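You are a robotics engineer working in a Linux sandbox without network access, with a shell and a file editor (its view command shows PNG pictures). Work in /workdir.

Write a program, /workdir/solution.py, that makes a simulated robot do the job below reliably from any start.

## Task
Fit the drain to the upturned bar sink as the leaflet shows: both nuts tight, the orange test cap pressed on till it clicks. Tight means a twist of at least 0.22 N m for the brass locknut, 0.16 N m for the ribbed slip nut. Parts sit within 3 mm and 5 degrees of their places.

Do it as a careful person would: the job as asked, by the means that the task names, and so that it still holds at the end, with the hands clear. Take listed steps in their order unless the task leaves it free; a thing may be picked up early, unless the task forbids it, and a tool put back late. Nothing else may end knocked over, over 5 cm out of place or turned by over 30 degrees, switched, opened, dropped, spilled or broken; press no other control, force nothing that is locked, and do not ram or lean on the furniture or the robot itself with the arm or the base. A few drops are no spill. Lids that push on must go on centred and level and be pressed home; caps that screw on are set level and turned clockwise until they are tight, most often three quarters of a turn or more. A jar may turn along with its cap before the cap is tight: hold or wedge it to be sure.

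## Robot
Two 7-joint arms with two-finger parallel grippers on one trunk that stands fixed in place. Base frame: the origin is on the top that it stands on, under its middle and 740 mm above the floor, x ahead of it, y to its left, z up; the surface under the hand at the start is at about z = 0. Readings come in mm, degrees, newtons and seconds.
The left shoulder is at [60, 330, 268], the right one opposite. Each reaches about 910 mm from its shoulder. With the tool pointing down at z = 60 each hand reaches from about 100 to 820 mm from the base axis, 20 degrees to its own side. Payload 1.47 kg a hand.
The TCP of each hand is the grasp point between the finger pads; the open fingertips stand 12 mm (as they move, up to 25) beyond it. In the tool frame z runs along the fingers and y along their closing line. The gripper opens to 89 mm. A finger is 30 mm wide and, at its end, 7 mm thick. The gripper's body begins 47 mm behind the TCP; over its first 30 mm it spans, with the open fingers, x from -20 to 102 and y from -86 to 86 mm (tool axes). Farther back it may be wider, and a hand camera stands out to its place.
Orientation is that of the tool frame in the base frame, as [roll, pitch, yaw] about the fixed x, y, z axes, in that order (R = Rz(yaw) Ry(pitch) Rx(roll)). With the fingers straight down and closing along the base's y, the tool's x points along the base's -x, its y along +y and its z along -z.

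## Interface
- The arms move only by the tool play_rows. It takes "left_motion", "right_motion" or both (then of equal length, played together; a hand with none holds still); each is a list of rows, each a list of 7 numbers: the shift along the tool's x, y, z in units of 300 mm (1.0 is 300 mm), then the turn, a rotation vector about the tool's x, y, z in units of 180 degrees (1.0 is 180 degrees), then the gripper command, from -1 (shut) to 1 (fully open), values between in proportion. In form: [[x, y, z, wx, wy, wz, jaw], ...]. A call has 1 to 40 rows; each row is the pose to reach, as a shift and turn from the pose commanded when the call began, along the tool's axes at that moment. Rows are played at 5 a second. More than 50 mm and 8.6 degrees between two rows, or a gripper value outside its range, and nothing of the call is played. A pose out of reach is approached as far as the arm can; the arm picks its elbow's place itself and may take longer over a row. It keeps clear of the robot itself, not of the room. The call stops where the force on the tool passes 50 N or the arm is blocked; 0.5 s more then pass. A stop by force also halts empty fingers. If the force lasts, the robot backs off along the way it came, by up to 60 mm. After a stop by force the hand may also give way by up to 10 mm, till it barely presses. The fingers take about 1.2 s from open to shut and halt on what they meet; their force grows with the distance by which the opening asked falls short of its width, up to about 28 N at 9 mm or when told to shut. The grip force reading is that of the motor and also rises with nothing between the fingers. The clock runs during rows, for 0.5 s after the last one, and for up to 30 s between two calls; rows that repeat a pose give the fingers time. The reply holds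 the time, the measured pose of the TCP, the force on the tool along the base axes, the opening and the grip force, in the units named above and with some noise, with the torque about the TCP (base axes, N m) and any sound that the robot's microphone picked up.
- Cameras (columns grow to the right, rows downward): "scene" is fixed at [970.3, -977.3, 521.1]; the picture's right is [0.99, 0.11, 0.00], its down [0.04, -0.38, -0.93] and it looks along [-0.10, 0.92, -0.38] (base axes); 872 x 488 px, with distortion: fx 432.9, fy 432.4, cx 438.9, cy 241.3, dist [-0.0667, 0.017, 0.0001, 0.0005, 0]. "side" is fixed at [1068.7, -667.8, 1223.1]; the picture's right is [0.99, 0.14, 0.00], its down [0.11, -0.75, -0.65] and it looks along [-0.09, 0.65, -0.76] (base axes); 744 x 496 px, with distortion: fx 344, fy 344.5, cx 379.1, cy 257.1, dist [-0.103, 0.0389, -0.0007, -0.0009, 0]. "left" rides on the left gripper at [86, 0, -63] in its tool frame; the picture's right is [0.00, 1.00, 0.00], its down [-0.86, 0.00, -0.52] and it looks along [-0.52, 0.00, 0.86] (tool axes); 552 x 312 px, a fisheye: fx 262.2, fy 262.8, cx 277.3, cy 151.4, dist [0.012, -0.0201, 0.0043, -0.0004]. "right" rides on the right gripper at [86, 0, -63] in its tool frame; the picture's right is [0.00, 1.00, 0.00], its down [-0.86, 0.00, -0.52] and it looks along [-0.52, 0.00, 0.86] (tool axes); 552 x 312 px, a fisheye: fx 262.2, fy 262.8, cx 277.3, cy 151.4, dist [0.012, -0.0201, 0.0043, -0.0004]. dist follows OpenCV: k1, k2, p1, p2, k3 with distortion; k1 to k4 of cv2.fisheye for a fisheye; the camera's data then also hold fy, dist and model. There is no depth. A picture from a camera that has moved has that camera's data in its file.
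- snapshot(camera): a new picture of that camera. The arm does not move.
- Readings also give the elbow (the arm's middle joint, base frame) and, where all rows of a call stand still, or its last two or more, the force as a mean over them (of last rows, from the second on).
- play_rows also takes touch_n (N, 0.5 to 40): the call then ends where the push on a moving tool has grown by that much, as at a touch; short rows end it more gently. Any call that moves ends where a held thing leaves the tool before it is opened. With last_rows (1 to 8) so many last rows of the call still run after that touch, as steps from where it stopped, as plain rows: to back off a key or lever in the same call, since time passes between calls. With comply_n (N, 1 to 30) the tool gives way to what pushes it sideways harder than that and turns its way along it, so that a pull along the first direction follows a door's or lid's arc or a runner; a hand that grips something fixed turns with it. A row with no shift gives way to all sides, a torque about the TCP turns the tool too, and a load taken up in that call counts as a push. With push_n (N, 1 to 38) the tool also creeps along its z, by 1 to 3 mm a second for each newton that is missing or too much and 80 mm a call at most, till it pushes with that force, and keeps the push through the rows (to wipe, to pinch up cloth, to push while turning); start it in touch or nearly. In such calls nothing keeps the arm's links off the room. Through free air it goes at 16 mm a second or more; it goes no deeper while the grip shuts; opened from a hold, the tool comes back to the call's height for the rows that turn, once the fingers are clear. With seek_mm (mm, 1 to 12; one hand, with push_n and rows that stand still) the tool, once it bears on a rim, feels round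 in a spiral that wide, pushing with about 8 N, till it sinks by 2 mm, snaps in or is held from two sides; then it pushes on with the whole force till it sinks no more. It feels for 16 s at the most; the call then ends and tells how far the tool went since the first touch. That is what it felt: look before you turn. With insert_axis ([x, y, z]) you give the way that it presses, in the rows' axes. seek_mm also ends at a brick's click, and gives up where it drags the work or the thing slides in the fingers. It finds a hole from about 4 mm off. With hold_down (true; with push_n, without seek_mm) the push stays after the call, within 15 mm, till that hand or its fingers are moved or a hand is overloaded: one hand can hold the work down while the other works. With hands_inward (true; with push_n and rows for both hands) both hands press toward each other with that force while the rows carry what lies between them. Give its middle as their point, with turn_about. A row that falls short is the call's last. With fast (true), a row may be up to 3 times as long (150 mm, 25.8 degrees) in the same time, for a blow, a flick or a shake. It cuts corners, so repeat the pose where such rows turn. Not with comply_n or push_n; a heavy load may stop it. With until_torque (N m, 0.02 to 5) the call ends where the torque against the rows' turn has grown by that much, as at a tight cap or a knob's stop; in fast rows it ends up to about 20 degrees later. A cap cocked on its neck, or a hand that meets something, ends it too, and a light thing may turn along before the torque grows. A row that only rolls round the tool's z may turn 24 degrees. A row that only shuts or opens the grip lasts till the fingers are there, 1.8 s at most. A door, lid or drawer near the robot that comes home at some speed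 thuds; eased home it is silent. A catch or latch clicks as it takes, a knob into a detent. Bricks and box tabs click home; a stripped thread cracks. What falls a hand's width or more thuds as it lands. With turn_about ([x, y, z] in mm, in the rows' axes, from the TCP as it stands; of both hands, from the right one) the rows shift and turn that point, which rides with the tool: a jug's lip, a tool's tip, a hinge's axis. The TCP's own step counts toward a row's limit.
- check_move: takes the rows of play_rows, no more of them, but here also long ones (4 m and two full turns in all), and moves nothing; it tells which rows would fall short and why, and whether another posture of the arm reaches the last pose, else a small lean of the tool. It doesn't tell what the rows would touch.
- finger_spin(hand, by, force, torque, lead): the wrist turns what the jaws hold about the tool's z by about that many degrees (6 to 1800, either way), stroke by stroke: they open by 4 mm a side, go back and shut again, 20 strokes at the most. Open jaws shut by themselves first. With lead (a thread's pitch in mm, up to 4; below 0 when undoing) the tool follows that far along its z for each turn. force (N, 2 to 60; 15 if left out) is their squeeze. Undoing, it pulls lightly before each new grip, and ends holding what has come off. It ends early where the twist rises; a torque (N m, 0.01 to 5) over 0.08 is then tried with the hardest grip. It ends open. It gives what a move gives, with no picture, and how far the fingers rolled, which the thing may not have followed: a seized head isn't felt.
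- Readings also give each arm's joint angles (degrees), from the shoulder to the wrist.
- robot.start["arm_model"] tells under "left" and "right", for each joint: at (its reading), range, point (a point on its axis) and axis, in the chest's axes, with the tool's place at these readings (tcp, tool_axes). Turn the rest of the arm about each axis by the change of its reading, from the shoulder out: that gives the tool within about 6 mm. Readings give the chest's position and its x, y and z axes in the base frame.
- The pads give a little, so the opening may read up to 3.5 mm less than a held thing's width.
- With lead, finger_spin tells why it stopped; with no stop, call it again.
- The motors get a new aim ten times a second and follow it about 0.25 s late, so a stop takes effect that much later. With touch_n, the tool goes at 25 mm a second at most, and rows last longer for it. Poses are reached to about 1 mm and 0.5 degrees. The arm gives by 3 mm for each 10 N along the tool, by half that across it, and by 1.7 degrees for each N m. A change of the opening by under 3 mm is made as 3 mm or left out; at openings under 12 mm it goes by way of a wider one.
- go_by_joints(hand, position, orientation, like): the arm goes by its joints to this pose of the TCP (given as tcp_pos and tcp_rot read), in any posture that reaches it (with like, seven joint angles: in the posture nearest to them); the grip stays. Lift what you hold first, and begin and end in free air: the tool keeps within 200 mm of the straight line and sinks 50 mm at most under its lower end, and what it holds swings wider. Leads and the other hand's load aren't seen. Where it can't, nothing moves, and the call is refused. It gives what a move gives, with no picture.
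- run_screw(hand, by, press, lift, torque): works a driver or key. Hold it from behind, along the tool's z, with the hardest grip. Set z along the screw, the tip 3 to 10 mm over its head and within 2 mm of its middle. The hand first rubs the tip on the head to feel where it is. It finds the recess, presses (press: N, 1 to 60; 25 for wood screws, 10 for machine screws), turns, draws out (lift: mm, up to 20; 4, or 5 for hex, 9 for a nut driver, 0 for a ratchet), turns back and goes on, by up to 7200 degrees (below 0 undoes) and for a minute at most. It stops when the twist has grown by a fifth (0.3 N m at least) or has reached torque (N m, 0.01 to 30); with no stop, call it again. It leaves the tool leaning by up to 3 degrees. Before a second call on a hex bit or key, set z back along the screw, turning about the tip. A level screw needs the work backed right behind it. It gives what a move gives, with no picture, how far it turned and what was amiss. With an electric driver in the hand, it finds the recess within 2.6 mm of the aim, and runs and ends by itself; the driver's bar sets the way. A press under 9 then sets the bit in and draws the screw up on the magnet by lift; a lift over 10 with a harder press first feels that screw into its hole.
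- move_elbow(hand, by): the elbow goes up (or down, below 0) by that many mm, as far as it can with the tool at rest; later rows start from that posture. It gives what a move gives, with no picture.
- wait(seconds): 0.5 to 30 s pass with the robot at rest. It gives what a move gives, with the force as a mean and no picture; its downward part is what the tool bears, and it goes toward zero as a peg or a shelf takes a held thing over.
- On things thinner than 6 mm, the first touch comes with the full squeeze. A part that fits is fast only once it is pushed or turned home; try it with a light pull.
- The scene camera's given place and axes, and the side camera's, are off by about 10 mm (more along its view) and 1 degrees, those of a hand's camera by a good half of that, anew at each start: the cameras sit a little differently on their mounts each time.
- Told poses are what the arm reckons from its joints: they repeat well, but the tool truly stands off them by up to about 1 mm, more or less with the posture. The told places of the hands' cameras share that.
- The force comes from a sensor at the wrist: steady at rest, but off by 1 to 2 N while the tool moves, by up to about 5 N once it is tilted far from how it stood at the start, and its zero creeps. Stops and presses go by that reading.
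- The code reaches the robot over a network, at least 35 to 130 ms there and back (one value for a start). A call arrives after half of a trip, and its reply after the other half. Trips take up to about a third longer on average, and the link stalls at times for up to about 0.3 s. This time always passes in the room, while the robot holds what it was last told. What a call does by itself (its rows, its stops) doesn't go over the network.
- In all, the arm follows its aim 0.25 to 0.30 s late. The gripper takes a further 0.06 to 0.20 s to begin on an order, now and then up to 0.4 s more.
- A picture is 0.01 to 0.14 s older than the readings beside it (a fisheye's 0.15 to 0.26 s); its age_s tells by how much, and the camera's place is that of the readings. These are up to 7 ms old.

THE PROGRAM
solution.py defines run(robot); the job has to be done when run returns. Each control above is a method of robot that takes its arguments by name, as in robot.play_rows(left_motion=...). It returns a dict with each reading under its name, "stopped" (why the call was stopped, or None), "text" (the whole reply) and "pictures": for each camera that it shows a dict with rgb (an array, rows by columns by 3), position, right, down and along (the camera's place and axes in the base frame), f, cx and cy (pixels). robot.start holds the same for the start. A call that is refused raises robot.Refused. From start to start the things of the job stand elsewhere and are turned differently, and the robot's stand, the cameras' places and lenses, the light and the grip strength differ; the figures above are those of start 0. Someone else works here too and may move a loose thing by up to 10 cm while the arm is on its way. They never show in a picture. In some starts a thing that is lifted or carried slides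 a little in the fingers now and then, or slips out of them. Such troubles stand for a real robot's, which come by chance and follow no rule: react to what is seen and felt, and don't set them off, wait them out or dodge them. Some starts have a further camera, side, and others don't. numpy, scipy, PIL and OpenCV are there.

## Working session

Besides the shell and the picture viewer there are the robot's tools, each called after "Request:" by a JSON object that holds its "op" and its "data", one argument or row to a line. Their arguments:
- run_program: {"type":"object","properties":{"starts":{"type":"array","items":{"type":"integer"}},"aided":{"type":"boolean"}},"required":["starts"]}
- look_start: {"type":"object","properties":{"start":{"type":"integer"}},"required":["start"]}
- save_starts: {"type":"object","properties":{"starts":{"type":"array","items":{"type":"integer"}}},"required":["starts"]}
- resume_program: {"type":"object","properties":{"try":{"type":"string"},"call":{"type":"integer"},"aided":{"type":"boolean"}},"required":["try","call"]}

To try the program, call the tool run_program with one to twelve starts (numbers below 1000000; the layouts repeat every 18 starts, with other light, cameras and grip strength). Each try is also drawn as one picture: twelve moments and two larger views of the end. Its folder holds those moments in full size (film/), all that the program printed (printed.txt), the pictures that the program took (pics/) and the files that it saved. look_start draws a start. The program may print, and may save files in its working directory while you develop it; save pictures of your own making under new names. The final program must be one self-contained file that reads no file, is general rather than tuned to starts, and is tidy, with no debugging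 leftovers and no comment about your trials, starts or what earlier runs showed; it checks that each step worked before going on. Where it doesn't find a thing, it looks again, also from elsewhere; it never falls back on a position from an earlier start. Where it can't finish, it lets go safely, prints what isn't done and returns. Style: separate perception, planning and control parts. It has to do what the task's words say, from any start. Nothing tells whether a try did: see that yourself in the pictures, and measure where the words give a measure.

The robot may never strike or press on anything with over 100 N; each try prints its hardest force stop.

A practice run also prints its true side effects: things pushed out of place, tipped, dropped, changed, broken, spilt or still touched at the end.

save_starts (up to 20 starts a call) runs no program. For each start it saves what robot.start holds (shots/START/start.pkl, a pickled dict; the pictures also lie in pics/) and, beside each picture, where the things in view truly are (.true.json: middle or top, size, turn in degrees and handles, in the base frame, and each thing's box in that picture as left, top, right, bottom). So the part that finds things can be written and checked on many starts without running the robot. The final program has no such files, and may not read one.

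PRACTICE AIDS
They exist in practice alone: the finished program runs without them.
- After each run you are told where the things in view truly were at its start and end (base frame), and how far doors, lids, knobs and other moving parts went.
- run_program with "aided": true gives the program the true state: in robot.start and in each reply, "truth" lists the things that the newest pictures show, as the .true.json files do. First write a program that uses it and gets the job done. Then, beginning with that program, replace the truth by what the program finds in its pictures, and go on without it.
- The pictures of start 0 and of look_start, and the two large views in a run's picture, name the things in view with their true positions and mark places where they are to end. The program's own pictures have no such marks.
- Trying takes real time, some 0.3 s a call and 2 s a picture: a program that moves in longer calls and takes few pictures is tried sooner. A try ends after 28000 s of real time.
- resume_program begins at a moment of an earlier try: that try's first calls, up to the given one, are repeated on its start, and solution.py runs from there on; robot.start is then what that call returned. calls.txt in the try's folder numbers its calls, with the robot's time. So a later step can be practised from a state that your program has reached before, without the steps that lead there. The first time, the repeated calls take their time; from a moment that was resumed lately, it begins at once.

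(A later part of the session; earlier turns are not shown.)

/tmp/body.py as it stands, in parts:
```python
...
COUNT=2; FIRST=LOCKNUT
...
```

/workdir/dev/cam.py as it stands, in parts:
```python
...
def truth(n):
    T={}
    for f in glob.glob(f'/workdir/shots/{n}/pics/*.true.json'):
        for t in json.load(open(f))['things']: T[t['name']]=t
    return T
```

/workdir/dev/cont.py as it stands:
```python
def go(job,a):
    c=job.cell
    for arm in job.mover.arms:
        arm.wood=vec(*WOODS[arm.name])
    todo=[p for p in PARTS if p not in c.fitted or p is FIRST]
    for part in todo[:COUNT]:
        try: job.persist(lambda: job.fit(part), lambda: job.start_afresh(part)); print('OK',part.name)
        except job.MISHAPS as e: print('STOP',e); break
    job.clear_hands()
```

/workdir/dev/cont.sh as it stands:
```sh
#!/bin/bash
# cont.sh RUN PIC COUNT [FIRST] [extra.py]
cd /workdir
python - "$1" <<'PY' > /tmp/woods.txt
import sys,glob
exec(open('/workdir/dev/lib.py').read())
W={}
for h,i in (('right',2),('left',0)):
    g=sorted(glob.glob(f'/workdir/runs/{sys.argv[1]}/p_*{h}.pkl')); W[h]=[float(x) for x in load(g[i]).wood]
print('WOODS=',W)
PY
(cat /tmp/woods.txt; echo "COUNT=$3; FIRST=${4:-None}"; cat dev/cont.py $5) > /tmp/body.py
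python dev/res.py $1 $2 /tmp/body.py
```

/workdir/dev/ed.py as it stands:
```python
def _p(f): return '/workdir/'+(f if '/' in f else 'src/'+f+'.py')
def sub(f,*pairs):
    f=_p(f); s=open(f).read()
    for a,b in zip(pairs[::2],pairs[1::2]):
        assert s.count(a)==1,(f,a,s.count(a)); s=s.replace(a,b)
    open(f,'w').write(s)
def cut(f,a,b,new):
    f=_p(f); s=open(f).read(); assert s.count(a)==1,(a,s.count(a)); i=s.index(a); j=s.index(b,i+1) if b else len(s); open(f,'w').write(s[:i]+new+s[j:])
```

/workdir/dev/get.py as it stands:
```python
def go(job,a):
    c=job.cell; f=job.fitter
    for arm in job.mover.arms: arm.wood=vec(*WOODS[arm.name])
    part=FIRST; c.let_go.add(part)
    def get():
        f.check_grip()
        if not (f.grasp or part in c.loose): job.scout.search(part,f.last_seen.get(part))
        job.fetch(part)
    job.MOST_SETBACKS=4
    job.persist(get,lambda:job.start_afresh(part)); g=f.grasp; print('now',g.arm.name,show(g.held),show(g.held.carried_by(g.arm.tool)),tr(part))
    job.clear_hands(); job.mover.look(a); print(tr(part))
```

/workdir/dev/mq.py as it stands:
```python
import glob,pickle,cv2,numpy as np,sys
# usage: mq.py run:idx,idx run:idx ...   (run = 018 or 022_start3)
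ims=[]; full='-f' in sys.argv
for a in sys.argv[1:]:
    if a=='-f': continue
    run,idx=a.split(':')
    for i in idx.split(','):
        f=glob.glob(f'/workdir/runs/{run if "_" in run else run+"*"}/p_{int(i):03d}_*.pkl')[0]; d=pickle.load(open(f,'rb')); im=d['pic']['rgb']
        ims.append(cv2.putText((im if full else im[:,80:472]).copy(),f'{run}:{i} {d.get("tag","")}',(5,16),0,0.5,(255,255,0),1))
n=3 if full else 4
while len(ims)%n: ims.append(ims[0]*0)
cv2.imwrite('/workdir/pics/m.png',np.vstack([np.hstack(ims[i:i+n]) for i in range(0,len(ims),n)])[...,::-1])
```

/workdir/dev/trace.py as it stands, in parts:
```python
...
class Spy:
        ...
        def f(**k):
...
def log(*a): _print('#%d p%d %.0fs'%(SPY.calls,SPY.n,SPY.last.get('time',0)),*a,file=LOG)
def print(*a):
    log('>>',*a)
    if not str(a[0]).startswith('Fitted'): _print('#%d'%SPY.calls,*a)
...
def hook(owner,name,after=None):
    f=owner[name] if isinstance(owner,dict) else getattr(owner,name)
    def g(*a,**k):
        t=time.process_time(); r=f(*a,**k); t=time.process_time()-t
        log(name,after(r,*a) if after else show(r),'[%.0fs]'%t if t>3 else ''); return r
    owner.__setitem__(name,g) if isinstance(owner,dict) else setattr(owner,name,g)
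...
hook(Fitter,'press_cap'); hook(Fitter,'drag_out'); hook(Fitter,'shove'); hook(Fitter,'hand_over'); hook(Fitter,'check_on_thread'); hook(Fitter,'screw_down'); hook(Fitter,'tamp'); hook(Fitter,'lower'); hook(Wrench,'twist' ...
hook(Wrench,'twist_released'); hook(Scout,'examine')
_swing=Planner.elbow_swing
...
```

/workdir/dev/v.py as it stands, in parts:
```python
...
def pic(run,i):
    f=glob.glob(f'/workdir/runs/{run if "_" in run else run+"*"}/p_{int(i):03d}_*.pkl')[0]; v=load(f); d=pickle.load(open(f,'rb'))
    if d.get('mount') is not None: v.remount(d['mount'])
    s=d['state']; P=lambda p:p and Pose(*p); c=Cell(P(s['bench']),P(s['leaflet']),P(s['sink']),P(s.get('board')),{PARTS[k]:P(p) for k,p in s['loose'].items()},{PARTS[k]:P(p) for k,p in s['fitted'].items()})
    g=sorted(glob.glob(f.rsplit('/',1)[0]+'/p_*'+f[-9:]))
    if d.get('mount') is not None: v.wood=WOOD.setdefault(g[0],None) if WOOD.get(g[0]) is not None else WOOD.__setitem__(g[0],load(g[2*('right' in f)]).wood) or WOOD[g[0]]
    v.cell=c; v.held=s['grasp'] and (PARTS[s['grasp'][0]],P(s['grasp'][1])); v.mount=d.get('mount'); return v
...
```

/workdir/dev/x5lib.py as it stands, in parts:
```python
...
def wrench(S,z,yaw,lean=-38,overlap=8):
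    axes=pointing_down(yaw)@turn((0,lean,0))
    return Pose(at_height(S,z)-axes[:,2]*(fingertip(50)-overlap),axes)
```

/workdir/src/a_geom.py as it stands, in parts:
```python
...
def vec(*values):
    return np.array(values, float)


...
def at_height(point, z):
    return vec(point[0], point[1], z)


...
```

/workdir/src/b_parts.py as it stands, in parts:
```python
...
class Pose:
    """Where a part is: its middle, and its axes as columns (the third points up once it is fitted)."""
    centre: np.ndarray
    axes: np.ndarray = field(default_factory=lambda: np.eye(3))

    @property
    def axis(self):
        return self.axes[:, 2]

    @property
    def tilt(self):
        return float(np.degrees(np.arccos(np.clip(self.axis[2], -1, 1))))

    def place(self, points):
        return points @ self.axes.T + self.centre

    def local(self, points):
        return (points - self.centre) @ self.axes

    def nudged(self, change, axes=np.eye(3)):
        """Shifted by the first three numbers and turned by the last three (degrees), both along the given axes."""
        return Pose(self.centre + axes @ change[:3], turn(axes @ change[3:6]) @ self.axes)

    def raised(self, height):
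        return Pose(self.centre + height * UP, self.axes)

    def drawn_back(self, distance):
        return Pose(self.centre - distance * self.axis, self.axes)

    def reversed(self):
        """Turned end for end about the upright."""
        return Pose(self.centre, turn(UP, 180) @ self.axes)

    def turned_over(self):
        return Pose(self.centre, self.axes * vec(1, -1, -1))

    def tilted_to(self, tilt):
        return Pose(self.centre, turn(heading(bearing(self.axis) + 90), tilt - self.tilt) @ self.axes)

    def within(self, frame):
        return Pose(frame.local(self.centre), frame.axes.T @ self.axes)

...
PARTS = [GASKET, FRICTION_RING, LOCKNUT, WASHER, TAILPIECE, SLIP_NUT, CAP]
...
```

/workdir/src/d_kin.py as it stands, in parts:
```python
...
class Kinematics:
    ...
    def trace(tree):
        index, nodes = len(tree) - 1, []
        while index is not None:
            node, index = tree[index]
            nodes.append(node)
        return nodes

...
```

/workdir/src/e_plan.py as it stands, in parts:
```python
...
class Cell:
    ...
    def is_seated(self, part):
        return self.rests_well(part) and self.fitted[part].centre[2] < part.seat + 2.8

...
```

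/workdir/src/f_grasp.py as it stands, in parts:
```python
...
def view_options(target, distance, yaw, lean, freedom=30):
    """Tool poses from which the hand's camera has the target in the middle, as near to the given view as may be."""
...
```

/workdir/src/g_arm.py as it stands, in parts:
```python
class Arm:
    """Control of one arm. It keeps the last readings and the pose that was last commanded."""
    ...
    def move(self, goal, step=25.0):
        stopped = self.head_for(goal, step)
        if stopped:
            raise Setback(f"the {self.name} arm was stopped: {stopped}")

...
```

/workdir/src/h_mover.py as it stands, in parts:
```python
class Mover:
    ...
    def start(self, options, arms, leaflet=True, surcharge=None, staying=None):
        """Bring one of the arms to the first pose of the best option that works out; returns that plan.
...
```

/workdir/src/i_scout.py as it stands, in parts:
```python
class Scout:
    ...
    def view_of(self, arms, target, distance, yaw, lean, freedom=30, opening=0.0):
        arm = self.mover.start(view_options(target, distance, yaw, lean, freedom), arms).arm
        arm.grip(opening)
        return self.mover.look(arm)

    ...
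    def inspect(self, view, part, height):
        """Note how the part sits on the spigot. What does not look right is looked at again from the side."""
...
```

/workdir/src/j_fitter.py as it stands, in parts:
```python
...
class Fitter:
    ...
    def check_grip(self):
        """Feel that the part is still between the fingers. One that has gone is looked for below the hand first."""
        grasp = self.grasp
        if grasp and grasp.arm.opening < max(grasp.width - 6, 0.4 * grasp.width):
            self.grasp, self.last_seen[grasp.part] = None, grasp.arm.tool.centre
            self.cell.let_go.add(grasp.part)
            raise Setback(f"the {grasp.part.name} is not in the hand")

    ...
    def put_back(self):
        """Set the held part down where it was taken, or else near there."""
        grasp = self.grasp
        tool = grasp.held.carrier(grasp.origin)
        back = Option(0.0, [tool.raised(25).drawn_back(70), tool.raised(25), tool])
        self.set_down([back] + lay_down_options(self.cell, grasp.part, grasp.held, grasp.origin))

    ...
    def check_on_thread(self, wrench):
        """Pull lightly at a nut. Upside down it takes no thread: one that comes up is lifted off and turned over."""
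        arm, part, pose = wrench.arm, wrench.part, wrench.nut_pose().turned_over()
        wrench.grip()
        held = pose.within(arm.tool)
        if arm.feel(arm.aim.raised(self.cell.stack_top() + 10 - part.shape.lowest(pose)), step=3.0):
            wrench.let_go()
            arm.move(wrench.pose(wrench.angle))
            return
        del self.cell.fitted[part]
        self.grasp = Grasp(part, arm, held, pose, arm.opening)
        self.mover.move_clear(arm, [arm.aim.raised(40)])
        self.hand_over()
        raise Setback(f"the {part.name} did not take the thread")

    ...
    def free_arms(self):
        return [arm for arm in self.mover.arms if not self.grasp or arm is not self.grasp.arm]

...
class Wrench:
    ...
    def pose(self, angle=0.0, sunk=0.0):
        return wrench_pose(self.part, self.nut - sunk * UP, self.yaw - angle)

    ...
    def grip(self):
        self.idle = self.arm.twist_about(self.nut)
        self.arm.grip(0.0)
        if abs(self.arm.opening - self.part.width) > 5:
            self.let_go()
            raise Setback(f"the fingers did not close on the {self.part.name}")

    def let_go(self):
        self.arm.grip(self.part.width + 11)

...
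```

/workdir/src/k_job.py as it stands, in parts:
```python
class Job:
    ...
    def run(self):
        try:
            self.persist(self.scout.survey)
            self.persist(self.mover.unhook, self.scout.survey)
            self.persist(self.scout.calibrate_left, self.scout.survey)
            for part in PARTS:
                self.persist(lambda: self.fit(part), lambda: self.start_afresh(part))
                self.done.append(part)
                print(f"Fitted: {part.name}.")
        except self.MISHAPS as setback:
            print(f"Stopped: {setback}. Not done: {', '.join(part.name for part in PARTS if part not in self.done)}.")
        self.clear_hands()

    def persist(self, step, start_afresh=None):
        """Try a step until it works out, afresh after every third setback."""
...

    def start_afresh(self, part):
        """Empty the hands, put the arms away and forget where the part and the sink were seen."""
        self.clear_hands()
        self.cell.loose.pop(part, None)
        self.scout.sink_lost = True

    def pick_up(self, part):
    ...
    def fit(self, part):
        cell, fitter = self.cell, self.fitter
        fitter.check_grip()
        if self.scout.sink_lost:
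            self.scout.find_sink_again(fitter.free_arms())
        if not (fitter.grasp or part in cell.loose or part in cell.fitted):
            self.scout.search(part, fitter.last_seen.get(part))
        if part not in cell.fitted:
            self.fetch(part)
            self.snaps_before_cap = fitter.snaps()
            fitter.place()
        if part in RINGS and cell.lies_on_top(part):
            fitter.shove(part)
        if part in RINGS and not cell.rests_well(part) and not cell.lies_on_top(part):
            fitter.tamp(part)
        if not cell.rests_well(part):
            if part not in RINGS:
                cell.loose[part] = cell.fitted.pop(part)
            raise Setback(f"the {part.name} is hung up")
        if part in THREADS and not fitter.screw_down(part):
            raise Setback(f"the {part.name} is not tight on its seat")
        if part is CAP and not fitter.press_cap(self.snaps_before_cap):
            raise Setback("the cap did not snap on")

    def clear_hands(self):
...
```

```bash
cd /workdir; cut -c1-200 runs/067_start148/log.txt | grep -v "advance\| twist \| grip "
```

```text
#5 p0 341s start right c3/0 q[  27    7   19  100   -3   73 -148] [419.9  36.  130. ] t180.0 y-105 
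#8 p1 343s sight_stack [419.1  35.8 140. ] t0.0 y51 s=0.65| err [-0.9 -0.2  0. ] t0 y51.0 
#12 p1 350s feel False right [419.1  36.  130.2] F[ 0.5  0.5 -0.4] w68.4 short 0.3 
#14 p1 355s    text play_rows ['stopped in row 10 (right hand): the held thing left the tool; the commanded pose is now the measured one']
#14 p1 355s feel True right [419.1  35.6 156.5] F[ 0.5 -0.1 -0.1] w40.4 short 17.3 
#16 p1 357s check_on_thread None 
#53 p1 480s feel False right [419.1  35.4 173.6] F[ 0.1  0.2 -1.3] w57.1 short 0.4 
#55 p1 483s park True left 
#60 p1 515s start right c14/0 q[   5   14    4  115   95   82 -108] [550.2 -17.9 329.7] t90.3 y1 [27s]
#62 p2 516s sight_held locknut from [ 0.3 -0.3 17.9] ax0.3 to [-7.  -0.5 17.8] t0.1 y-22 s=1.76 ax-0.1 | err [-1.7  1.2 -1.9] t90 
#65 p2 523s start left c9/2 q[ 107    4 -116  132   91   88  -18] [530.9  83.2 329.3] t94.2 y13 
#70 p2 527s swing 3 [ 104.   -4. -100.  130.   94.   73.  -19.] -> [ 130.   -1. -126.  130.   96.   75.  -19.] gap [ 6.8 32.7]
#74 p2 536s feel False left [544.9  14.7 323.7] F[ 0.9 -0.3 -0.1] w71.5 short 0.5 
#79 p3 542s sight_held locknut from [-0.9 -0.  15.3] ax11.8 to [-1.4  0.7 13.2] t168.4 y112 s=1.72 ax11.4 | err [0.3 0.8 0.1] t90 
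#79 p3 542s hand_over None [29s]
#79 p3 542s >> Setback: the locknut did not take the thread.
#82 p3 548s park True right 
#88 p3 556s start left c4/0 q[ 150  -13 -115  111   -1   68 -114] [420.5  35.8 130.2] t168.4 y-150 
#90 p4 557s sight_held locknut from [-1.4  0.7 13.2] ax11.4 to [-1.5 -0.  12.6] t168.2 y112 s=1.56 ax11.7 | err [ 0.3 -0.2 -0.3] t1 
#90 p4 557s sight_stack [419.1  35.2 140. ] t0.0 y51 s=0.57| err [0.1 0.2 0. ] t0 y51.0 
#97 p4 566s feel True left [421.7  35.  159.5] F[ 2.6 -0.6  0.3] w57.1 short 29.8 
#98 p4 567s lower False 
#101 p5 570s sight_held locknut from [-1.5 -0.  12.6] ax11.7 to [-1.7 -0.  12.7] t168.2 y112 s=1.66 ax11.6 | err [0.5 0.4 0.1] t0 
#106 p5 576s feel True left [420.9  35.5 160.1] F[ 0.8 -0.8  1.3] w57.1 short 29.6 
#109 p5 580s feel True left [421.9  35.7 159.9] F[ 0.6 -0.8  1.2] w57.1 short 29.4 
#112 p5 583s feel True left [419.9  35.1 160.1] F[2.5 0.3 1.3] w57.1 short 29.6 
#115 p5 586s feel True left [422.4  34.5 160.7] F[1.  0.7 0.7] w57.1 short 30.2 
#118 p5 589s feel True left [421.1  36.1 160.4] F[ 1.2 -0.5  1.3] w57.1 short 29.9 
#121 p5 592s feel True left [420.6  33.6 161. ] F[ 0.6 -0.4  0.8] w57.1 short 30.5 
#124 p5 595s feel True left [420.   36.  161.2] F[ 0.6 -0.1  0.9] w57.1 short 30.7 
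#125 p5 596s lower False 
#128 p6 598s sight_held locknut from [-1.7 -0.  12.7] ax11.6 to [-1.7  0.2 12.8] t167.9 y112 s=1.64 ax11.9 | err [-0.1  0.   0. ] t0 
#134 p6 605s feel True left [422.3  36.4 163.9] F[ 0.1 -0.1  1. ] w57.1 short 33.5 
#137 p6 608s feel True left [418.1  34.3 163.3] F[ 0.4 -0.2  0.9] w57.1 short 32.9 
#140 p6 611s feel True left [422.9  36.1 162.8] F[ 0.1 -0.2  0.9] w57.1 short 32.4 
#143 p6 614s feel True left [419.   33.1 162.8] F[ 0.5 -0.2  0.5] w57.1 short 32.4 
#146 p6 621s feel True left [420.5  37.5 135.2] F[ 1.3 -1.4  0.4] w57.1 short 4.9 
#146 p6 621s lower True 
#150 p7 625s sight_stack [420.2  37.2 140. ] t0.0 y51 s=0.63| err [-0.8  0.2  0. ] t0 y50.0 
#150 p7 625s sight_on_stack locknut [420.3  37.4 120.5] t0.6 y98 s=1.75| err [-0.7  0.4  0.5] t0 y8.0 
#164 p7 645s park False left 
#167 p7 651s start right c4/0 q[  60    7  -16   98    2   75 -121] [420.2  37.2 138.9] t180.0 y-135 
#170 p8 654s sight_stack [420.1  37.6 140. ] t0.0 y51 s=0.66| err [-0.9  0.6  0. ] t0 y50.0 
#175 p8 662s feel False right [420.   37.9 139.1] F[0.7 0.4 0. ] w67.6 short 0.4 
#212 p8 760s tighten True 
#219 p8 768s twist_released 0.43 
#224 p9 775s sight_stack [418.6  37.8 140. ] t0.0 y51 s=0.58| err [-0.4 -0.2  0. ] t0 y50.0 
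#224 p9 775s sight_on_stack locknut [418.5  37.9 110. ] t0.3 y-17 s=1.40| err [-0.5 -0.1  1. ] t0 y-16.0 
#224 p9 775s screw_down True [3s]
#224 p9 775s >> OK locknut
#229 p9 785s start right c15/11 q[ 50  57 -23  50   5  69  65] [674.5  73.1  31. ] t164.9 y-28 
#232 p10 788s sight_again tailpiece washer [679.7  69.3   6.2] t0.0 y0 s=1.26| err [-0.3 -0.7  0.2] t0 y-172.0 
#232 p10 788s look_closer [679.7  69.3   6.2] t0.0 y0 
#232 p10 788s nearby_grasp opt c11 [675.8  71.5  28.2] t168.0 y-28 
#238 p11 794s sight_again tailpiece washer [679.7  69.    6.2] t0.0 y0 s=1.30| err [-0.3 -1.   0.2] t0 y-172.0 
#238 p11 794s look_closer [679.7  69.1   6.2] t0.0 y0 
#238 p11 794s nearby_grasp opt c11 [675.7  71.2  28.2] t168.0 y-28 
#242 p11 801s feel False right [675.5  71.5  27.3] F[ 0.7  0.3 -0.3] w52.8 short 0.8 
#247 p12 806s sight_held tailpiece washer from [ 0.3 -0.  21.6] ax11.9 to [ 0.4  1.2 21.1] t168.4 y-29 s=1.25 ax11.5 | err [ 1.   0.7 -0.9] t0 
#249 p12 811s    stopped go_by_joints stopped (right hand): the held thing left the tool; the commanded pose is now the measured one
#249 p12 811s    text go_by_joints ['heard: thud', 'stopped (right hand): the held thing left the tool; the commanded pose is now the measured one']
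#249 p12 811s >> Setback: the right arm was stopped: stopped (right hand): the held thing left the tool; the commanded pose is now the measured one.
#249 p12 811s >> Setback: the tailpiece washer is not in the hand.
#251 p12 814s start right c2/0 q[ 59  17 -23  91  -9  54  42] [582.   29.8 304.3] t156.0 y0 
#253 p13 815s find_board ([618.1 228.1  -0. ] t0.0 y45, 0.72) 
#253 p13 815s note_loose  cap[588 179  14]3 iece[475 284  22]100  nut[716 265  21]12 sher[518 -61  10]5 
#254 p13 819s start right c29/17 q[ 38  25 -20  99  26  67  51] [522.8 -65.5  30.6] t163.4 y-45 
#257 p14 822s sight_again tailpiece washer [518.5 -62.4   7.8] t6.8 y1 s=1.32| err [ 1.5 -2.4 -0.2] t172 y-42.0 
#257 p14 822s look_closer [518.6 -62.5   7.8] t6.8 y2 
#257 p14 822s nearby_grasp opt c18 [522.7 -65.9  29.6] t161.2 y-45 
#263 p15 828s sight_again tailpiece washer [518.7 -62.8   8. ] t7.3 y2 s=1.11| err [ 1.7 -2.8 -0. ] t172 y-42.0 
#263 p15 828s look_closer [518.7 -62.7   7.9] t7.4 y2 
#263 p15 828s nearby_grasp opt c16 [523.5 -67.3  29.3] t160.7 y-45 
#268 p15 837s feel False right [523.8 -67.3  29.8] F[ 0.5  0.4 -0.2] w53.2 short 0.2 
#271 p15 841s >> Setback: the fingers did not close on the tailpiece washer.
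#279 p15 850s park True right 
#280 p15 852s park True left 
#282 p15 856s start left c3/0 q[ 160   22 -129   98    5   75   31] [435.5  37.8 463.1] t156.0 y0 
#286 p16 861s park True left 
#294 p16 876s park True right 
#297 p16 880s start left c4/0 q[ 87  32 -74  53   9 123 109] [418.6  54.7 463.1] t156.0 y90 
#299 p17 882s find_sink ([419.2  39.2 140. ] t0.0 y50, 0.74) 
#301 p17 885s start left c2/0 q[ 93   4 -58 107   3  71  34] [452.2  39.2 273.8] t180.0 y0 
#303 p18 886s sight_stack [419.4  37.5 140. ] t0.0 y50 s=0.65| err [ 0.4 -0.5  0. ] t0 y50.0 
#304 p18 889s start left c1/0 q[ 96  18 -57  98  -1  54  43] [515.4 -61.2 304.3] t156.0 y0 
#306 p19 890s find_board ([618.7 230.3  -0. ] t0.0 y46, 0.68) 
#306 p19 890s note_loose  cap[588 179  14]3 iece[475 284  22]100  nut[716 265  21]12 
#306 p19 890s sight_on_sink ([519.8 -59.3  11.6] t8.7 y0 s=1.14, [356.  127.  110.5] t17.2 y1 s=0.90, [434.  -14.6 114.3] t42.5 y5 s=0.77) [3s]
#306 p19 890s note_loose  cap[588 179  14]3 iece[475 284  22]100  nut[716 265  21]12 sher[520 -59  12]9 
#317 p19 911s park True left 
#319 p19 915s start right c70/59 q[-12  27  36 102   2  60  49] [523.9 -64.5  32. ] t161.8 y-26 
#321 p20 916s sight_again tailpiece washer [519.6 -60.5   7.8] t6.9 y-0 s=1.35| err [ 0.6 -1.5 -0.2] t173 y-41.0 
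#321 p20 916s look_closer [519.6 -60.5   7.8] t6.9 y-0 
#321 p20 916s nearby_grasp opt c57 [523.8 -63.4  29.8] t161.2 y-28 
#327 p21 923s sight_again tailpiece washer [518.5 -59.8   7.4] t4.9 y1 s=1.37| err [-0.5 -0.8 -0.6] t173 y-41.0 
#327 p21 923s look_closer [520.  -60.7   8. ] t7.6 y1 
#327 p21 923s nearby_grasp opt c57 [523.8 -63.6  30. ] t160.5 y-28 
#332 p21 932s feel False right [523.  -63.3  30. ] F[ 0.6  0.6 -0.3] w53.2 short 0.1 
#337 p22 936s sight_held tailpiece washer from [ 3.6 -0.  22.1] ax-11.7 to [ 3.8  1.  22.6] t167.9 y-30 s=1.24 ax-11.9 | err [1.2 0.1 0. ] t173 
#345 p22 947s park True left 
#350 p22 953s start right c6/0 q[-50  -8  92 119  16  50 153] [419.8  36.  161.9] t167.9 y-120 
#352 p23 954s sight_held tailpiece washer from [ 3.8  1.  22.6] ax-11.9 to [ 4.1  0.7 23.8] t168.4 y-29 s=1.31 ax-11.5 | err [-0.2  0.3 -0.6] t179 
#352 p23 954s sight_stack [419.3  37.5 140. ] t0.0 y50 s=0.53| err [ 0.3 -0.5  0. ] t0 y50.0 
#359 p23 964s feel True right [419.8  36.5 166.3] F[0.4 0.5 0. ] w36.8 short 3.7 
#359 p23 964s lower True 
#363 p24 967s sight_stack [419.6  37.1 140. ] t0.0 y50 s=0.47| err [ 0.6 -0.9  0. ] t0 y50.0 
#363 p24 967s sight_on_stack tailpiece washer [419.6  37.  141.5] t0.5 y-91 s=1.50| err [ 0.6 -0.  -0.5] t179 y-133.0 
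#363 p24 967s >> OK tailpiece washer
#368 p24 976s park True right 
#369 p24 978s park True left 
```

```bash
cd /workdir; cat dev/calls.py; python dev/calls.py 067_start148 88 112 left q | cut -c1-260
```

```text
# calls.py RUN FROM TO hand
import sys,pickle,numpy as np
np.set_printoptions(precision=1,suppress=True,linewidth=200)
f=open(f'/workdir/runs/{sys.argv[1]}/calls.pkl','rb'); a,b=int(sys.argv[2]),int(sys.argv[3]); h=sys.argv[4]
while True:
    try: n,name,k,r=pickle.load(f)
    except EOFError: break
    if a<=n<=b and name!='snapshot':
        m=k.get(h+'_motion')
        print(n,name[:5],len(m) if m else '','%.1fs'%r['time'],r[h+'_tcp_pos'],'w',r[h+'_width'],'g',r[h+'_finger_force'],'F',r[h+'_ft_force'],np.round(r[h+'_joint angles']).astype(int) if len(sys.argv)>5 else '',[l[:60] for l in r['text'].split('\n') if l.startswith(('heard','stopped'))] or '')
88 go_by  555.5s [446.8, 52.3, 218.0] w 57.1 g 27.5 F [0.5, -0.3, 0.4] [ 145  -16 -108  111   -5   68 -111] 
89 wait  556.6s [446.7, 52.3, 218.0] w 57.1 g 26.9 F [0.5, -0.5, 0.5] [ 145  -16 -108  111   -5   68 -111] 
91 play_ 2 559.3s [420.2, 35.1, 218.2] w 57.1 g 27.7 F [0.6, -0.5, 0.3] [ 142  -12 -103  114   -1   67 -110] 
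92 play_ 3 560.5s [419.7, 35.2, 166.0] w 57.1 g 28.0 F [0.5, -0.3, 0.5] [ 149  -18 -110  119   -7   59 -107] 
93 play_ 1 561.6s [420.7, 35.6, 165.9] w 57.1 g 27.3 F [0.5, -0.3, 0.4] [ 149  -18 -110  119   -7   59 -107] 
94 play_ 1 562.4s [419.5, 36.7, 166.2] w 57.1 g 27.9 F [0.3, -0.4, 0.5] [ 148  -18 -109  120   -6   59 -108] 
95 play_ 1 563.2s [421.0, 35.6, 166.7] w 57.1 g 28.0 F [0.8, -0.4, 0.5] [ 149  -18 -110  119   -7   59 -107] 
96 play_ 1 564.0s [420.7, 35.5, 166.4] w 57.1 g 27.7 F [0.4, -0.4, 0.6] [ 149  -18 -110  119   -7   59 -107] 
97 play_ 25 566.2s [421.7, 35.0, 159.5] w 57.1 g 27.3 F [2.6, -0.6, 0.3] [ 150  -19 -110  119   -8   58 -106] ['stopped in row 8 (left hand): the force on the tool changed ']
98 play_ 1 567.1s [420.5, 35.7, 162.1] w 57.1 g 27.4 F [0.5, -0.6, 0.5] [ 149  -19 -110  119   -8   59 -107] 
99 play_ 3 568.4s [418.1, 36.7, 217.9] w 57.1 g 27.6 F [0.7, -0.1, 0.3] [ 141  -12 -102  115    0   67 -111] 
100 wait  569.5s [418.1, 36.6, 217.8] w 57.1 g 27.6 F [0.6, -0.4, 0.2] [ 141  -12 -102  115    0   67 -111] 
102 play_ 1 571.3s [418.1, 36.6, 217.8] w 57.1 g 26.8 F [0.6, -0.6, 0.3] [ 141  -12 -102  115    0   67 -111] 
103 play_ 3 572.5s [418.4, 36.5, 165.2] w 57.1 g 27.5 F [0.5, -0.3, 0.6] [ 148  -18 -109  120   -7   59 -107] 
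104 play_ 1 573.3s [420.0, 35.5, 166.1] w 57.1 g 27.4 F [0.5, -0.4, 0.6] [ 148  -18 -109  119   -7   59 -107] 
105 play_ 1 574.1s [419.7, 35.6, 165.9] w 57.1 g 27.1 F [0.5, -0.3, 0.6] [ 148  -18 -109  119   -7   59 -107] 
106 play_ 25 576.3s [420.9, 35.5, 160.1] w 57.1 g 27.3 F [0.8, -0.8, 1.3] [ 149  -19 -110  120   -8   58 -106] ['stopped in row 8 (left hand): the force on the tool changed ']
107 play_ 1 577.1s [419.5, 35.3, 162.5] w 57.1 g 27.7 F [0.5, -0.3, 0.5] [ 148  -19 -109  120   -8   58 -107] 
108 play_ 1 577.9s [420.9, 36.5, 162.1] w 57.1 g 27.0 F [0.4, -0.5, 0.5] [ 148  -19 -109  120   -8   58 -107] 
109 play_ 22 579.5s [421.9, 35.7, 159.9] w 57.1 g 27.4 F [0.6, -0.8, 1.2] [ 149  -20 -110  119   -9   59 -106] ['stopped in row 5 (left hand): the force on the tool changed ']
110 play_ 1 580.3s [420.8, 36.8, 162.6] w 57.1 g 28.3 F [0.4, -0.5, 0.5] [ 148  -19 -109  119   -8   59 -106] 
111 play_ 1 581.1s [419.2, 34.5, 162.9] w 57.1 g 28.2 F [0.3, -0.9, 0.4] [ 149  -19 -109  119   -8   59 -106] 
112 play_ 22 582.6s [419.9, 35.1, 160.1] w 57.1 g 27.7 F [2.5, 0.3, 1.3] [ 149  -19 -109  120   -9   59 -106] ['stopped in row 5 (left hand): the force on the tool changed ']
```

```bash
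cd /workdir; python dev/mq.py 067_start148:4,5,6,7
```

```text
(no output)
```

View /workdir/pics/m.png

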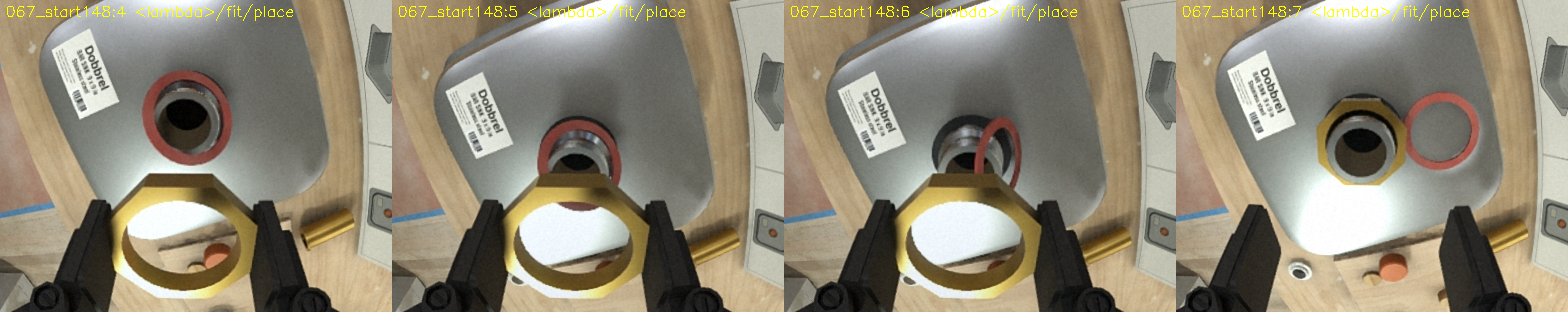

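```bash
cd /workdir; python - <<'E'
exec(open('dev/v.py').read())
for run,idx in (('066_start148',(22,30,31,32,33,34,35,39,40)),('067_start148',range(1,10))):
  for i in idx:
    v=pic(run,i); print(run,i,[(n[:8],t['centre'],t['tilt']) for n,t in v.truth.items() if n in('friction ring','rubber gasket','brass locknut')])
E
python dev/calls.py 067_start148 9 18 right | cut -c1-200;  python dev/calls.py 067_start148 49 55 right | cut -c1-200; python dev/mq.py 067_start148:1,2,3 066_start148:35,40
```

```text
066_start148 22 [('rubber g', [420.0, 37.0, 102.0], 0), ('friction', [420.0, 36.0, 105.0], 0), ('brass lo', [168.0, -115.0, 27.0], 0)]
066_start148 30 [('rubber g', [420.0, 37.0, 102.0], 0), ('friction', [420.0, 36.0, 105.0], 0), ('brass lo', [247.0, -57.0, 81.0], 180)]
066_start148 31 [('rubber g', [420.0, 37.0, 102.0], 0), ('friction', [420.0, 36.0, 105.0], 0), ('brass lo', [419.0, 35.0, 204.0], 180)]
066_start148 32 [('rubber g', [420.0, 37.0, 102.0], 0), ('friction', [420.0, 36.0, 105.0], 0), ('brass lo', [420.0, 35.0, 111.0], 180)]
066_start148 33 [('rubber g', [420.0, 37.0, 102.0], 0), ('friction', [420.0, 36.0, 105.0], 0), ('brass lo', [420.0, 35.0, 111.0], 180)]
066_start148 34 [('rubber g', [420.0, 37.0, 102.0], 0), ('friction', [420.0, 36.0, 105.0], 0), ('brass lo', [420.0, 35.0, 111.0], 180)]
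066_start148 35 [('rubber g', [418.0, 36.0, 102.0], 0), ('friction', [418.0, 36.0, 105.0], 0), ('brass lo', [418.0, 36.0, 111.0], 180)]
066_start148 39 [('rubber g', [418.0, 36.0, 102.0], 0), ('friction', [418.0, 36.0, 105.0], 0), ('brass lo', [418.0, 36.0, 111.0], 180)]
066_start148 40 [('rubber g', [417.0, 35.0, 102.0], 0), ('friction', [417.0, 35.0, 105.0], 0), ('brass lo', [417.0, 35.0, 111.0], 180)]
067_start148 1 [('rubber g', [420.0, 37.0, 102.0], 0), ('friction', [420.0, 36.0, 105.0], 0), ('brass lo', [420.0, 35.0, 111.0], 180)]
067_start148 2 [('rubber g', [419.0, 36.0, 102.0], 0), ('friction', [415.0, 36.0, 130.0], 37), ('brass lo', [547.0, 2.0, 325.0], 90)]
067_start148 3 [('rubber g', [419.0, 36.0, 102.0], 0), ('friction', [415.0, 36.0, 130.0], 37), ('brass lo', [546.0, 2.0, 323.0], 90)]
067_start148 4 [('rubber g', [419.0, 36.0, 102.0], 0), ('friction', [415.0, 36.0, 130.0], 37), ('brass lo', [446.0, 52.0, 205.0], 1)]
067_start148 5 [('rubber g', [419.0, 36.0, 102.0], 0), ('friction', [414.0, 37.0, 130.0], 40), ('brass lo', [418.0, 36.0, 205.0], 0)]
067_start148 6 [('rubber g', [419.0, 36.0, 102.0], 0), ('friction', [406.0, 52.0, 126.0], 57), ('brass lo', [419.0, 35.0, 205.0], 0)]
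067_start148 7 [('rubber g', [421.0, 37.0, 102.0], 0), ('friction', [389.0, 87.0, 101.0], 0), ('brass lo', [421.0, 37.0, 120.0], 0)]
067_start148 8 [('rubber g', [421.0, 37.0, 102.0], 0), ('friction', [389.0, 87.0, 101.0], 0), ('brass lo', [421.0, 37.0, 120.0], 0)]
067_start148 9 [('rubber g', [419.0, 37.0, 102.0], 0), ('friction', [388.0, 88.0, 101.0], 0), ('brass lo', [419.0, 38.0, 109.0], 0)]
9 play_ 4 344.5s [418.6, 35.8, 185.2] w 68.4 g 0.0 F [0.4, 0.3, -0.2]  
10 play_ 1 345.3s [419.5, 35.6, 184.9] w 68.4 g 0.0 F [0.4, 0.1, -0.1]  
11 play_ 1 346.1s [419.4, 35.7, 185.0] w 68.4 g 0.0 F [0.4, 0.1, -0.2]  
12 play_ 19 350.5s [419.1, 36.0, 130.2] w 68.4 g 0.1 F [0.5, 0.5, -0.4]  
13 play_ 1 352.2s [419.1, 36.0, 130.4] w 57.1 g 27.8 F [0.8, 0.1, 0.0]  
14 play_ 15 354.6s [419.1, 35.6, 156.5] w 40.4 g 8.0 F [0.5, -0.1, -0.1]  ['stopped in row 10 (right hand): the held thing left the tool']
15 play_ 1 355.8s [419.1, 35.6, 156.4] w 68.4 g 0.0 F [0.3, 0.3, -0.2]  
16 play_ 2 356.8s [419.2, 36.0, 130.6] w 68.4 g 0.1 F [0.3, 0.4, -0.3]  
17 play_ 1 358.7s [418.7, 35.8, 129.8] w 57.1 g 27.5 F [0.2, 0.2, -0.2]  
18 play_ 40 367.3s [420.2, 35.1, 129.9] w 57.1 g 27.3 F [3.2, -0.9, 0.1]  
49 play_ 6 470.1s [419.1, 36.0, 130.0] w 57.1 g 27.3 F [0.7, 0.9, -0.4]  
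50 play_ 1 471.3s [419.1, 35.9, 129.9] w 68.0 g 0.0 F [0.6, 0.4, -0.4]  
51 play_ 14 474.8s [419.8, 36.0, 129.5] w 67.6 g 0.0 F [0.4, 0.3, -0.4]  
52 play_ 1 476.7s [419.3, 36.1, 129.4] w 57.1 g 27.4 F [0.4, 0.3, -0.4]  
53 play_ 15 480.3s [419.1, 35.4, 173.6] w 57.1 g 28.1 F [0.1, 0.2, -1.3]  
54 play_ 2 481.3s [418.4, 35.0, 213.3] w 57.1 g 28.0 F [0.5, 0.3, -1.2]  
55 go_by  482.8s [418.8, 35.9, 214.0] w 57.1 g 27.4 F [0.8, 0.3, -1.3]  
```

View /workdir/pics/m.png

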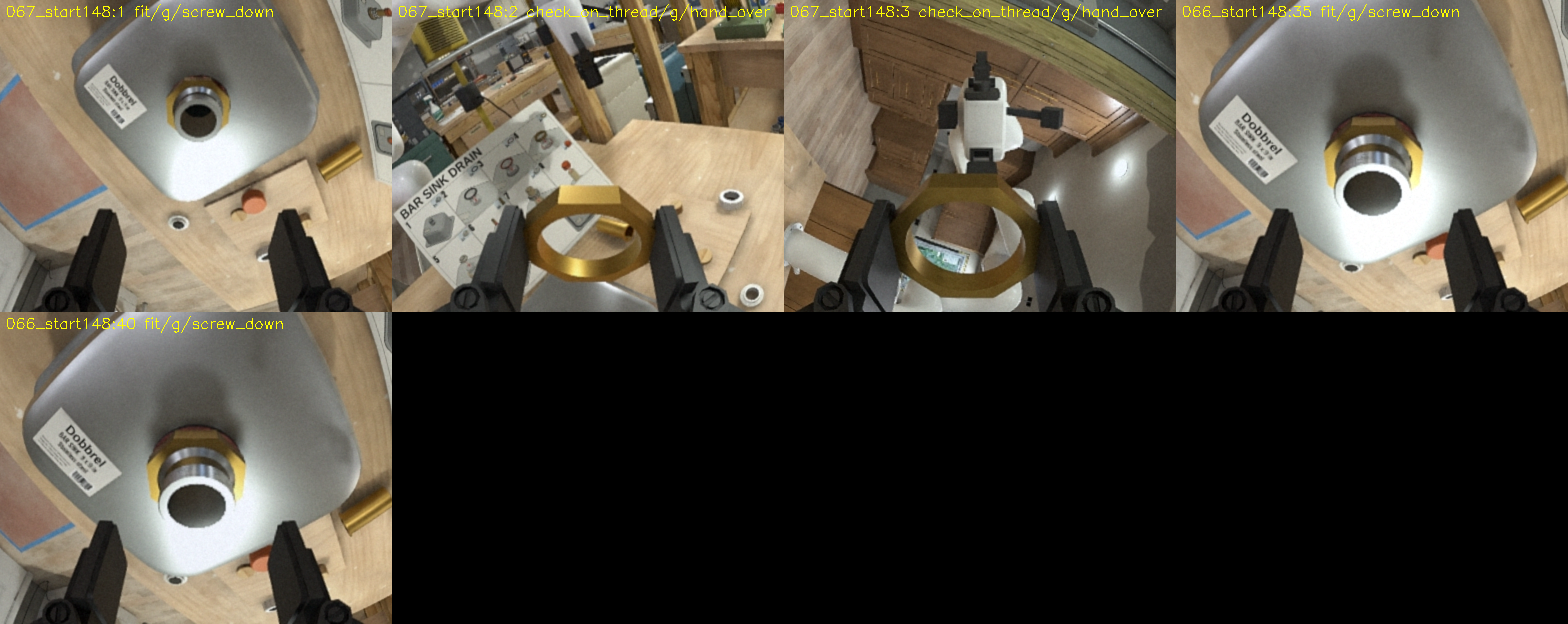

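```bash
cd /workdir; grep -n "free_arms\|side_view\|view_of(\|find_sink_again\|\.done" src/*.py dev/*.py | cut -c1-170
```

```text
src/i_scout.py:15:    def view_of(self, arms, target, distance, yaw, lean, freedom=30, opening=0.0):
src/i_scout.py:25:            views.append(self.view_of([right], vec(*target), 640, yaw, 31, 15))
src/i_scout.py:44:            views.append(self.view_of([arm], self.cell.sink.centre, distance, side * yaw, lean, 60))
src/i_scout.py:54:    def find_sink_again(self, arms):
src/i_scout.py:56:        views = [self.view_of(arms, at_height(cell.sink.centre, 0), 560, yaw, 24, 180) for yaw in (0, 90)]
src/i_scout.py:62:        self.check_stack(self.view_of(arms, cell.sink.centre, 230, 0, 0, 180))
src/i_scout.py:88:            self.note_fitted(self.sight_fitted(self.side_view(part.rest), part, part.rest), part, part.rest)
src/i_scout.py:95:                    self.search_view(part, self.view_of(self.mover.arms, spot, 400, 0, 24, 180))
src/i_scout.py:138:            second = self.sight_fitted(self.side_view(height), part, height)
src/i_scout.py:143:    def side_view(self, height):
src/i_scout.py:146:        return self.view_of(self.mover.arms, at_height(self.cell.sink.centre, height), 240, 0, -20, 180, opening=75.0)
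src/j_fitter.py:357:    def free_arms(self):
src/k_job.py:13:        self.done = []
src/k_job.py:23:                self.done.append(part)
src/k_job.py:26:            print(f"Stopped: {setback}. Not done: {', '.join(part.name for part in PARTS if part not in self.done)}.")
src/k_job.py:77:            self.scout.find_sink_again(fitter.free_arms())
dev/drops.py:11:        if job.scout.sink_lost: job.scout.find_sink_again(f.free_arms())
dev/fake.py:29:        for target,yaw in sc.OVERVIEWS[:2]: sc.view_of([sc.mover.right],vec(*target),640,yaw,31,15)
dev/fake.py:48:    job.run(); print(s,len(job.done),'calls',rob.n,'%.0fs'%(time.time()-t0),' '.join(out[6:])); return job
dev/trace.py:81:    finally: _print('done %d/7, %d pictures, cpu %.0fs, wall %.0fs'%(len(job.done),SPY.n,time.process_time(),time.time()-t))
```

```bash
cd /workdir; python - <<'E'
exec(open('dev/ed.py').read())
sub('g_arm','''    @property
    def force(self):
''','''    @property
    def is_empty(self):
        return self.asked_opening > 0 or self.opening < 3

    @property
    def force(self):
''')
sub('i_scout',
'''    def view_of(self, arms, target, distance, yaw, lean, freedom=30, opening=0.0):
        arm = self.mover.start(view_options(target, distance, yaw, lean, freedom), arms).arm
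''','''    def view_of(self, target, distance, yaw, lean, freedom=180, opening=0.0, arm=None):
        """A picture of the target from the given hand, or else from any that is empty."""
        arms = [arm] if arm else [arm for arm in self.mover.arms if arm.is_empty]
        arm = self.mover.start(view_options(target, distance, yaw, lean, freedom), arms).arm
''',
'self.view_of([right], vec(*target), 640, yaw, 31, 15)','self.view_of(vec(*target), 640, yaw, 31, freedom=15, arm=right)',
'self.view_of([arm], self.cell.sink.centre, distance, side * yaw, lean, 60)','self.view_of(self.cell.sink.centre, distance, side * yaw, lean, freedom=60, arm=arm)',
'def find_sink_again(self, arms):','def find_sink_again(self):',
'self.view_of(arms, at_height(cell.sink.centre, 0), 560, yaw, 24, 180)','self.view_of(at_height(cell.sink.centre, 0), 560, yaw, 24)',
'self.view_of(arms, cell.sink.centre, 230, 0, 0, 180)','self.view_of(cell.sink.centre, 230, 0, 0)',
'self.view_of(self.mover.arms, spot, 400, 0, 24, 180)','self.view_of(spot, 400, 0, 24)',
'''    def side_view(self, height):
''','''    def side_view(self, height, yaw=0):
''',
'self.view_of(self.mover.arms, at_height(self.cell.sink.centre, height), 240, 0, -20, 180, opening=75.0)','self.view_of(at_height(self.cell.sink.centre, height), 240, yaw, -20, opening=75.0)',
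'''    def side_view(self, height, yaw=0):
''','''    def is_still_seated(self, part):
        self.inspect(self.side_view(part.seat, yaw=90), part, part.seat)
        return self.cell.is_seated(part)

    def side_view(self, height, yaw=0):
''')
sub('j_fitter','''    def free_arms(self):
        return [arm for arm in self.mover.arms if not self.grasp or arm is not self.grasp.arm]

''','',
'''        wrench.grip()
        held = pose.within(arm.tool)
''','''        arm.move(arm.aim.raised(2.5))  # keeps the fingertips off the ring under the locknut
        wrench.grip()
        held = pose.within(arm.tool)
''')
sub('k_job',
'''        self.done = []
''','''        self.done = []
        self.stack_in_doubt = False
''',
'''                self.persist(lambda: self.fit(part), lambda: self.start_afresh(part))
                self.done.append(part)
                print(f"Fitted: {part.name}.")
''','''                self.persist(lambda: self.fit_up_to(part), self.start_afresh)
''',
'''    def start_afresh(self, part):
        """Empty the hands, put the arms away and forget where the part and the sink were seen."""
        self.clear_hands()
        self.cell.loose.pop(part, None)
        self.scout.sink_lost = True
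''','''    @property
    def due(self):
        return PARTS[len(self.done)]

    def start_afresh(self):
        """Empty the hands, put the arms away and forget where the part that is due and the sink were seen."""
        self.clear_hands()
        self.cell.loose.pop(self.due, None)
        self.scout.sink_lost = True

    def fit_up_to(self, part):
        """Fit the part. After a setback, see first that the one before it is still in its place, or fit that again."""
        self.fitter.check_grip()
        if self.scout.sink_lost:
            self.scout.find_sink_again()
        if self.stack_in_doubt and self.done and self.due not in self.cell.fitted:
            last = self.done.pop()
            if self.scout.is_still_seated(last):
                self.done.append(last)
        self.stack_in_doubt = True
        while part not in self.done:
            self.fit(self.due)
            print(f"Fitted: {self.due.name}.")
            self.done.append(self.due)
        self.stack_in_doubt = False
''',
'''        fitter.check_grip()
        if self.scout.sink_lost:
            self.scout.find_sink_again(fitter.free_arms())
        if not (''','''        if fitter.grasp and fitter.grasp.part != part:
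            fitter.put_back()
        if not (''')
sub('dev/fake.py','sc.view_of([sc.mover.right],vec(*target),640,yaw,31,15)','sc.view_of(vec(*target),640,yaw,31,15,arm=sc.mover.right)')
sub('dev/drops.py','find_sink_again(f.free_arms())','find_sink_again()')
sub('dev/cont.py','''    for part in todo[:COUNT]:
        try: job.persist(lambda: job.fit(part), lambda: job.start_afresh(part)); print('OK',part.name)''','''    job.done[:]=PARTS[:PARTS.index(todo[0])]; c.let_go.update(c.fitted)
    for part in todo[:COUNT]:
        try: job.persist(lambda: job.fit_up_to(part), job.start_afresh); print('OK',part.name)''')
sub('dev/get.py','''    job.MOST_SETBACKS=4
    job.persist(get,lambda:job.start_afresh(part))''','''    job.MOST_SETBACKS=4; job.done[:]=PARTS[:PARTS.index(part)]
    job.persist(get,job.start_afresh)''')
sub('dev/trace.py',"hook(Wrench,'twist_released');","hook(Scout,'is_still_seated'); hook(Wrench,'twist_released');")
E
cat dev/drops.py; cat > /tmp/x.py <<'E'
_call=Arm.call
def call(a,control,**k):
    r=_call(a,control,**k)
    if SPY.calls<60 and not getattr(SPY.job.fitter,'grasp',None):
        SPY.r.snapshot(camera='scene') if False else None
        T={t['name']:t for t in r.get('truth',[]) or []}
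        log('ring',[(n[:8],T[n]['centre'],T[n]['tilt']) for n in ('friction ring','brass locknut') if n in T])
    return r
Arm.call=call
E
dev/cont.sh 066_start148 33 1 LOCKNUT /tmp/x.py
```

```text
# ---- practice only: let go of each part somewhere on its way, to rehearse the recovery
ONLY=globals().get('ONLY') or PARTS
def where(job,part):
    t=SPY.T.get(NAMES[part]); c=vec(*t['centre']); l=job.cell.sink.local(c)
    return '%s t%s wall%.0f'%(c.astype(int),t['tilt'],np.abs(l[:2]).max()-BOWL_HALF)
def rehearse(job,part):
    f,cell,m=job.fitter,job.cell,job.mover; rng=np.random.default_rng(int(abs(cell.sink.centre[0])*1000)+SPY.calls)
    def get():
        f.check_grip()
        if job.scout.sink_lost: job.scout.find_sink_again()
        if not (f.grasp or part in cell.loose or part in cell.fitted): job.scout.search(part,f.last_seen.get(part))
        if part not in cell.fitted: job.fetch(part)
    job.persist(get,lambda:job.start_afresh(part)); g=f.grasp; arm=g.arm
    plan=next(m.planner.plans(place_options(cell,part,g.held),[arm])); m.make_room(plan)
    route=evenly_spaced([arm.posture]+list(m.planner.route(arm,plan.posture)),21); k=rng.integers(1,21)
    for q in route[k%4 or 4:k+1:4]: arm.go_by_joints(q)
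    at=arm.tool.centre; arm.grip(g.part.width+12); arm.rest(3.0); arm.grip(0.0); m.look(arm); n=SPY.calls; p0=SPY.n
    SPY.r.snapshot; r=SPY.r.snapshot(camera='scene'); SPY.T.update({t['name']:t for t in r.get('truth',[]) or []})
    first=where(job,part); log('DROPPED',part.name,at,first); said=[]
    G['print']=lambda *a:(log('>>',*a),said.append(str(a[0])[9:].replace(part.name,'P')[:44]))
    try: job.persist(get,lambda:job.start_afresh(part)); res='on spigot' if part in cell.fitted else 'OK tilt %s/%.0f'%(SPY.T[NAMES[part]]['tilt'],f.grasp.held.carried_by(f.grasp.arm.tool).tilt)
    except job.MISHAPS as e: res='FAIL '+str(e)[:40]+' now '+where(job,part)
    _print(part.name[-7:],'p%d'%p0,'k%d z%.0f ->'%(k,at[2]),first,res,sorted(set(said[1:])) if 'FAIL' in res else len(said)-1)
    G['print']=lambda *a:log('>>',*a)
    if f.grasp: f.set_down(lay_down_options(cell,f.grasp.part,f.grasp.held,f.grasp.origin))
def run_(job):
    job.MOST_SETBACKS=5; G['print']=lambda *a:log('>>',*a)
    job.persist(job.scout.survey); job.persist(job.mover.unhook,job.scout.survey); job.persist(job.scout.calibrate_left,job.scout.survey)
    for part in ONLY:
        try: rehearse(job,part)
        except job.MISHAPS as e: _print('rehearsal broke',part.name,e); job.clear_hands()
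Job.run=run_
call 243
```

Request:
{"op": "resume_program", "data": {
  "try": "066_start148",
  "call": 243,
  "aided": true
}}

```text
start 148: the program ran to its end; ended at 628 s after 173 calls; force stops 0; side effects: none; picture: runs/068_start148/film.png
truly, at the start (base frame, mm): upturned bar sink middle [420.0, 36.0, 70.0], turned 51.0 degrees; rubber gasket middle [280.0, -229.0, 23.0], turned 45.0 degrees; friction ring middle [174.0, -221.0, 22.0], turned 45.0 degrees; tailpiece washer middle [680.0, 70.0, 6.0], turned -172.0 degrees; flanged tailpiece middle [476.0, 290.0, 17.0], turned -126.0 degrees; brass locknut middle [168.0, -115.0, 27.0], turned 45.0 degrees; ribbed slip nut middle [718.0, 267.0, 15.0], turned -118.0 degrees; test cap middle [588.0, 177.0, 19.0], turned 101.0 degrees; leaflet middle [281.0, 324.0, 133.0], turned 46.0 degrees; ring board middle [199.0, -196.0, 11.0], turned 45.0 degrees; pipe board middle [618.0, 230.0, 15.0], turned 47.0 degrees
truly, at the end (base frame, mm): upturned bar sink middle [419.0, 35.0, 70.0], turned 46.0 degrees; rubber gasket middle [419.0, 36.0, 102.0], turned 176.0 degrees; friction ring middle [419.0, 34.0, 105.0], turned 13.0 degrees; tailpiece washer middle [680.0, 70.0, 6.0], turned -172.0 degrees; flanged tailpiece middle [476.0, 290.0, 17.0], turned -126.0 degrees; brass locknut middle [419.0, 35.0, 111.0], turned -88.0 degrees; ribbed slip nut middle [718.0, 267.0, 15.0], turned -118.0 degrees; test cap middle [588.0, 177.0, 19.0], turned 101.0 degrees; leaflet middle [281.0, 324.0, 133.0], turned 46.0 degrees; pipe board middle [618.0, 230.0, 15.0], turned 47.0 degrees
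#39 Setback: the locknut did not take the thread.
#168 OK locknut
```

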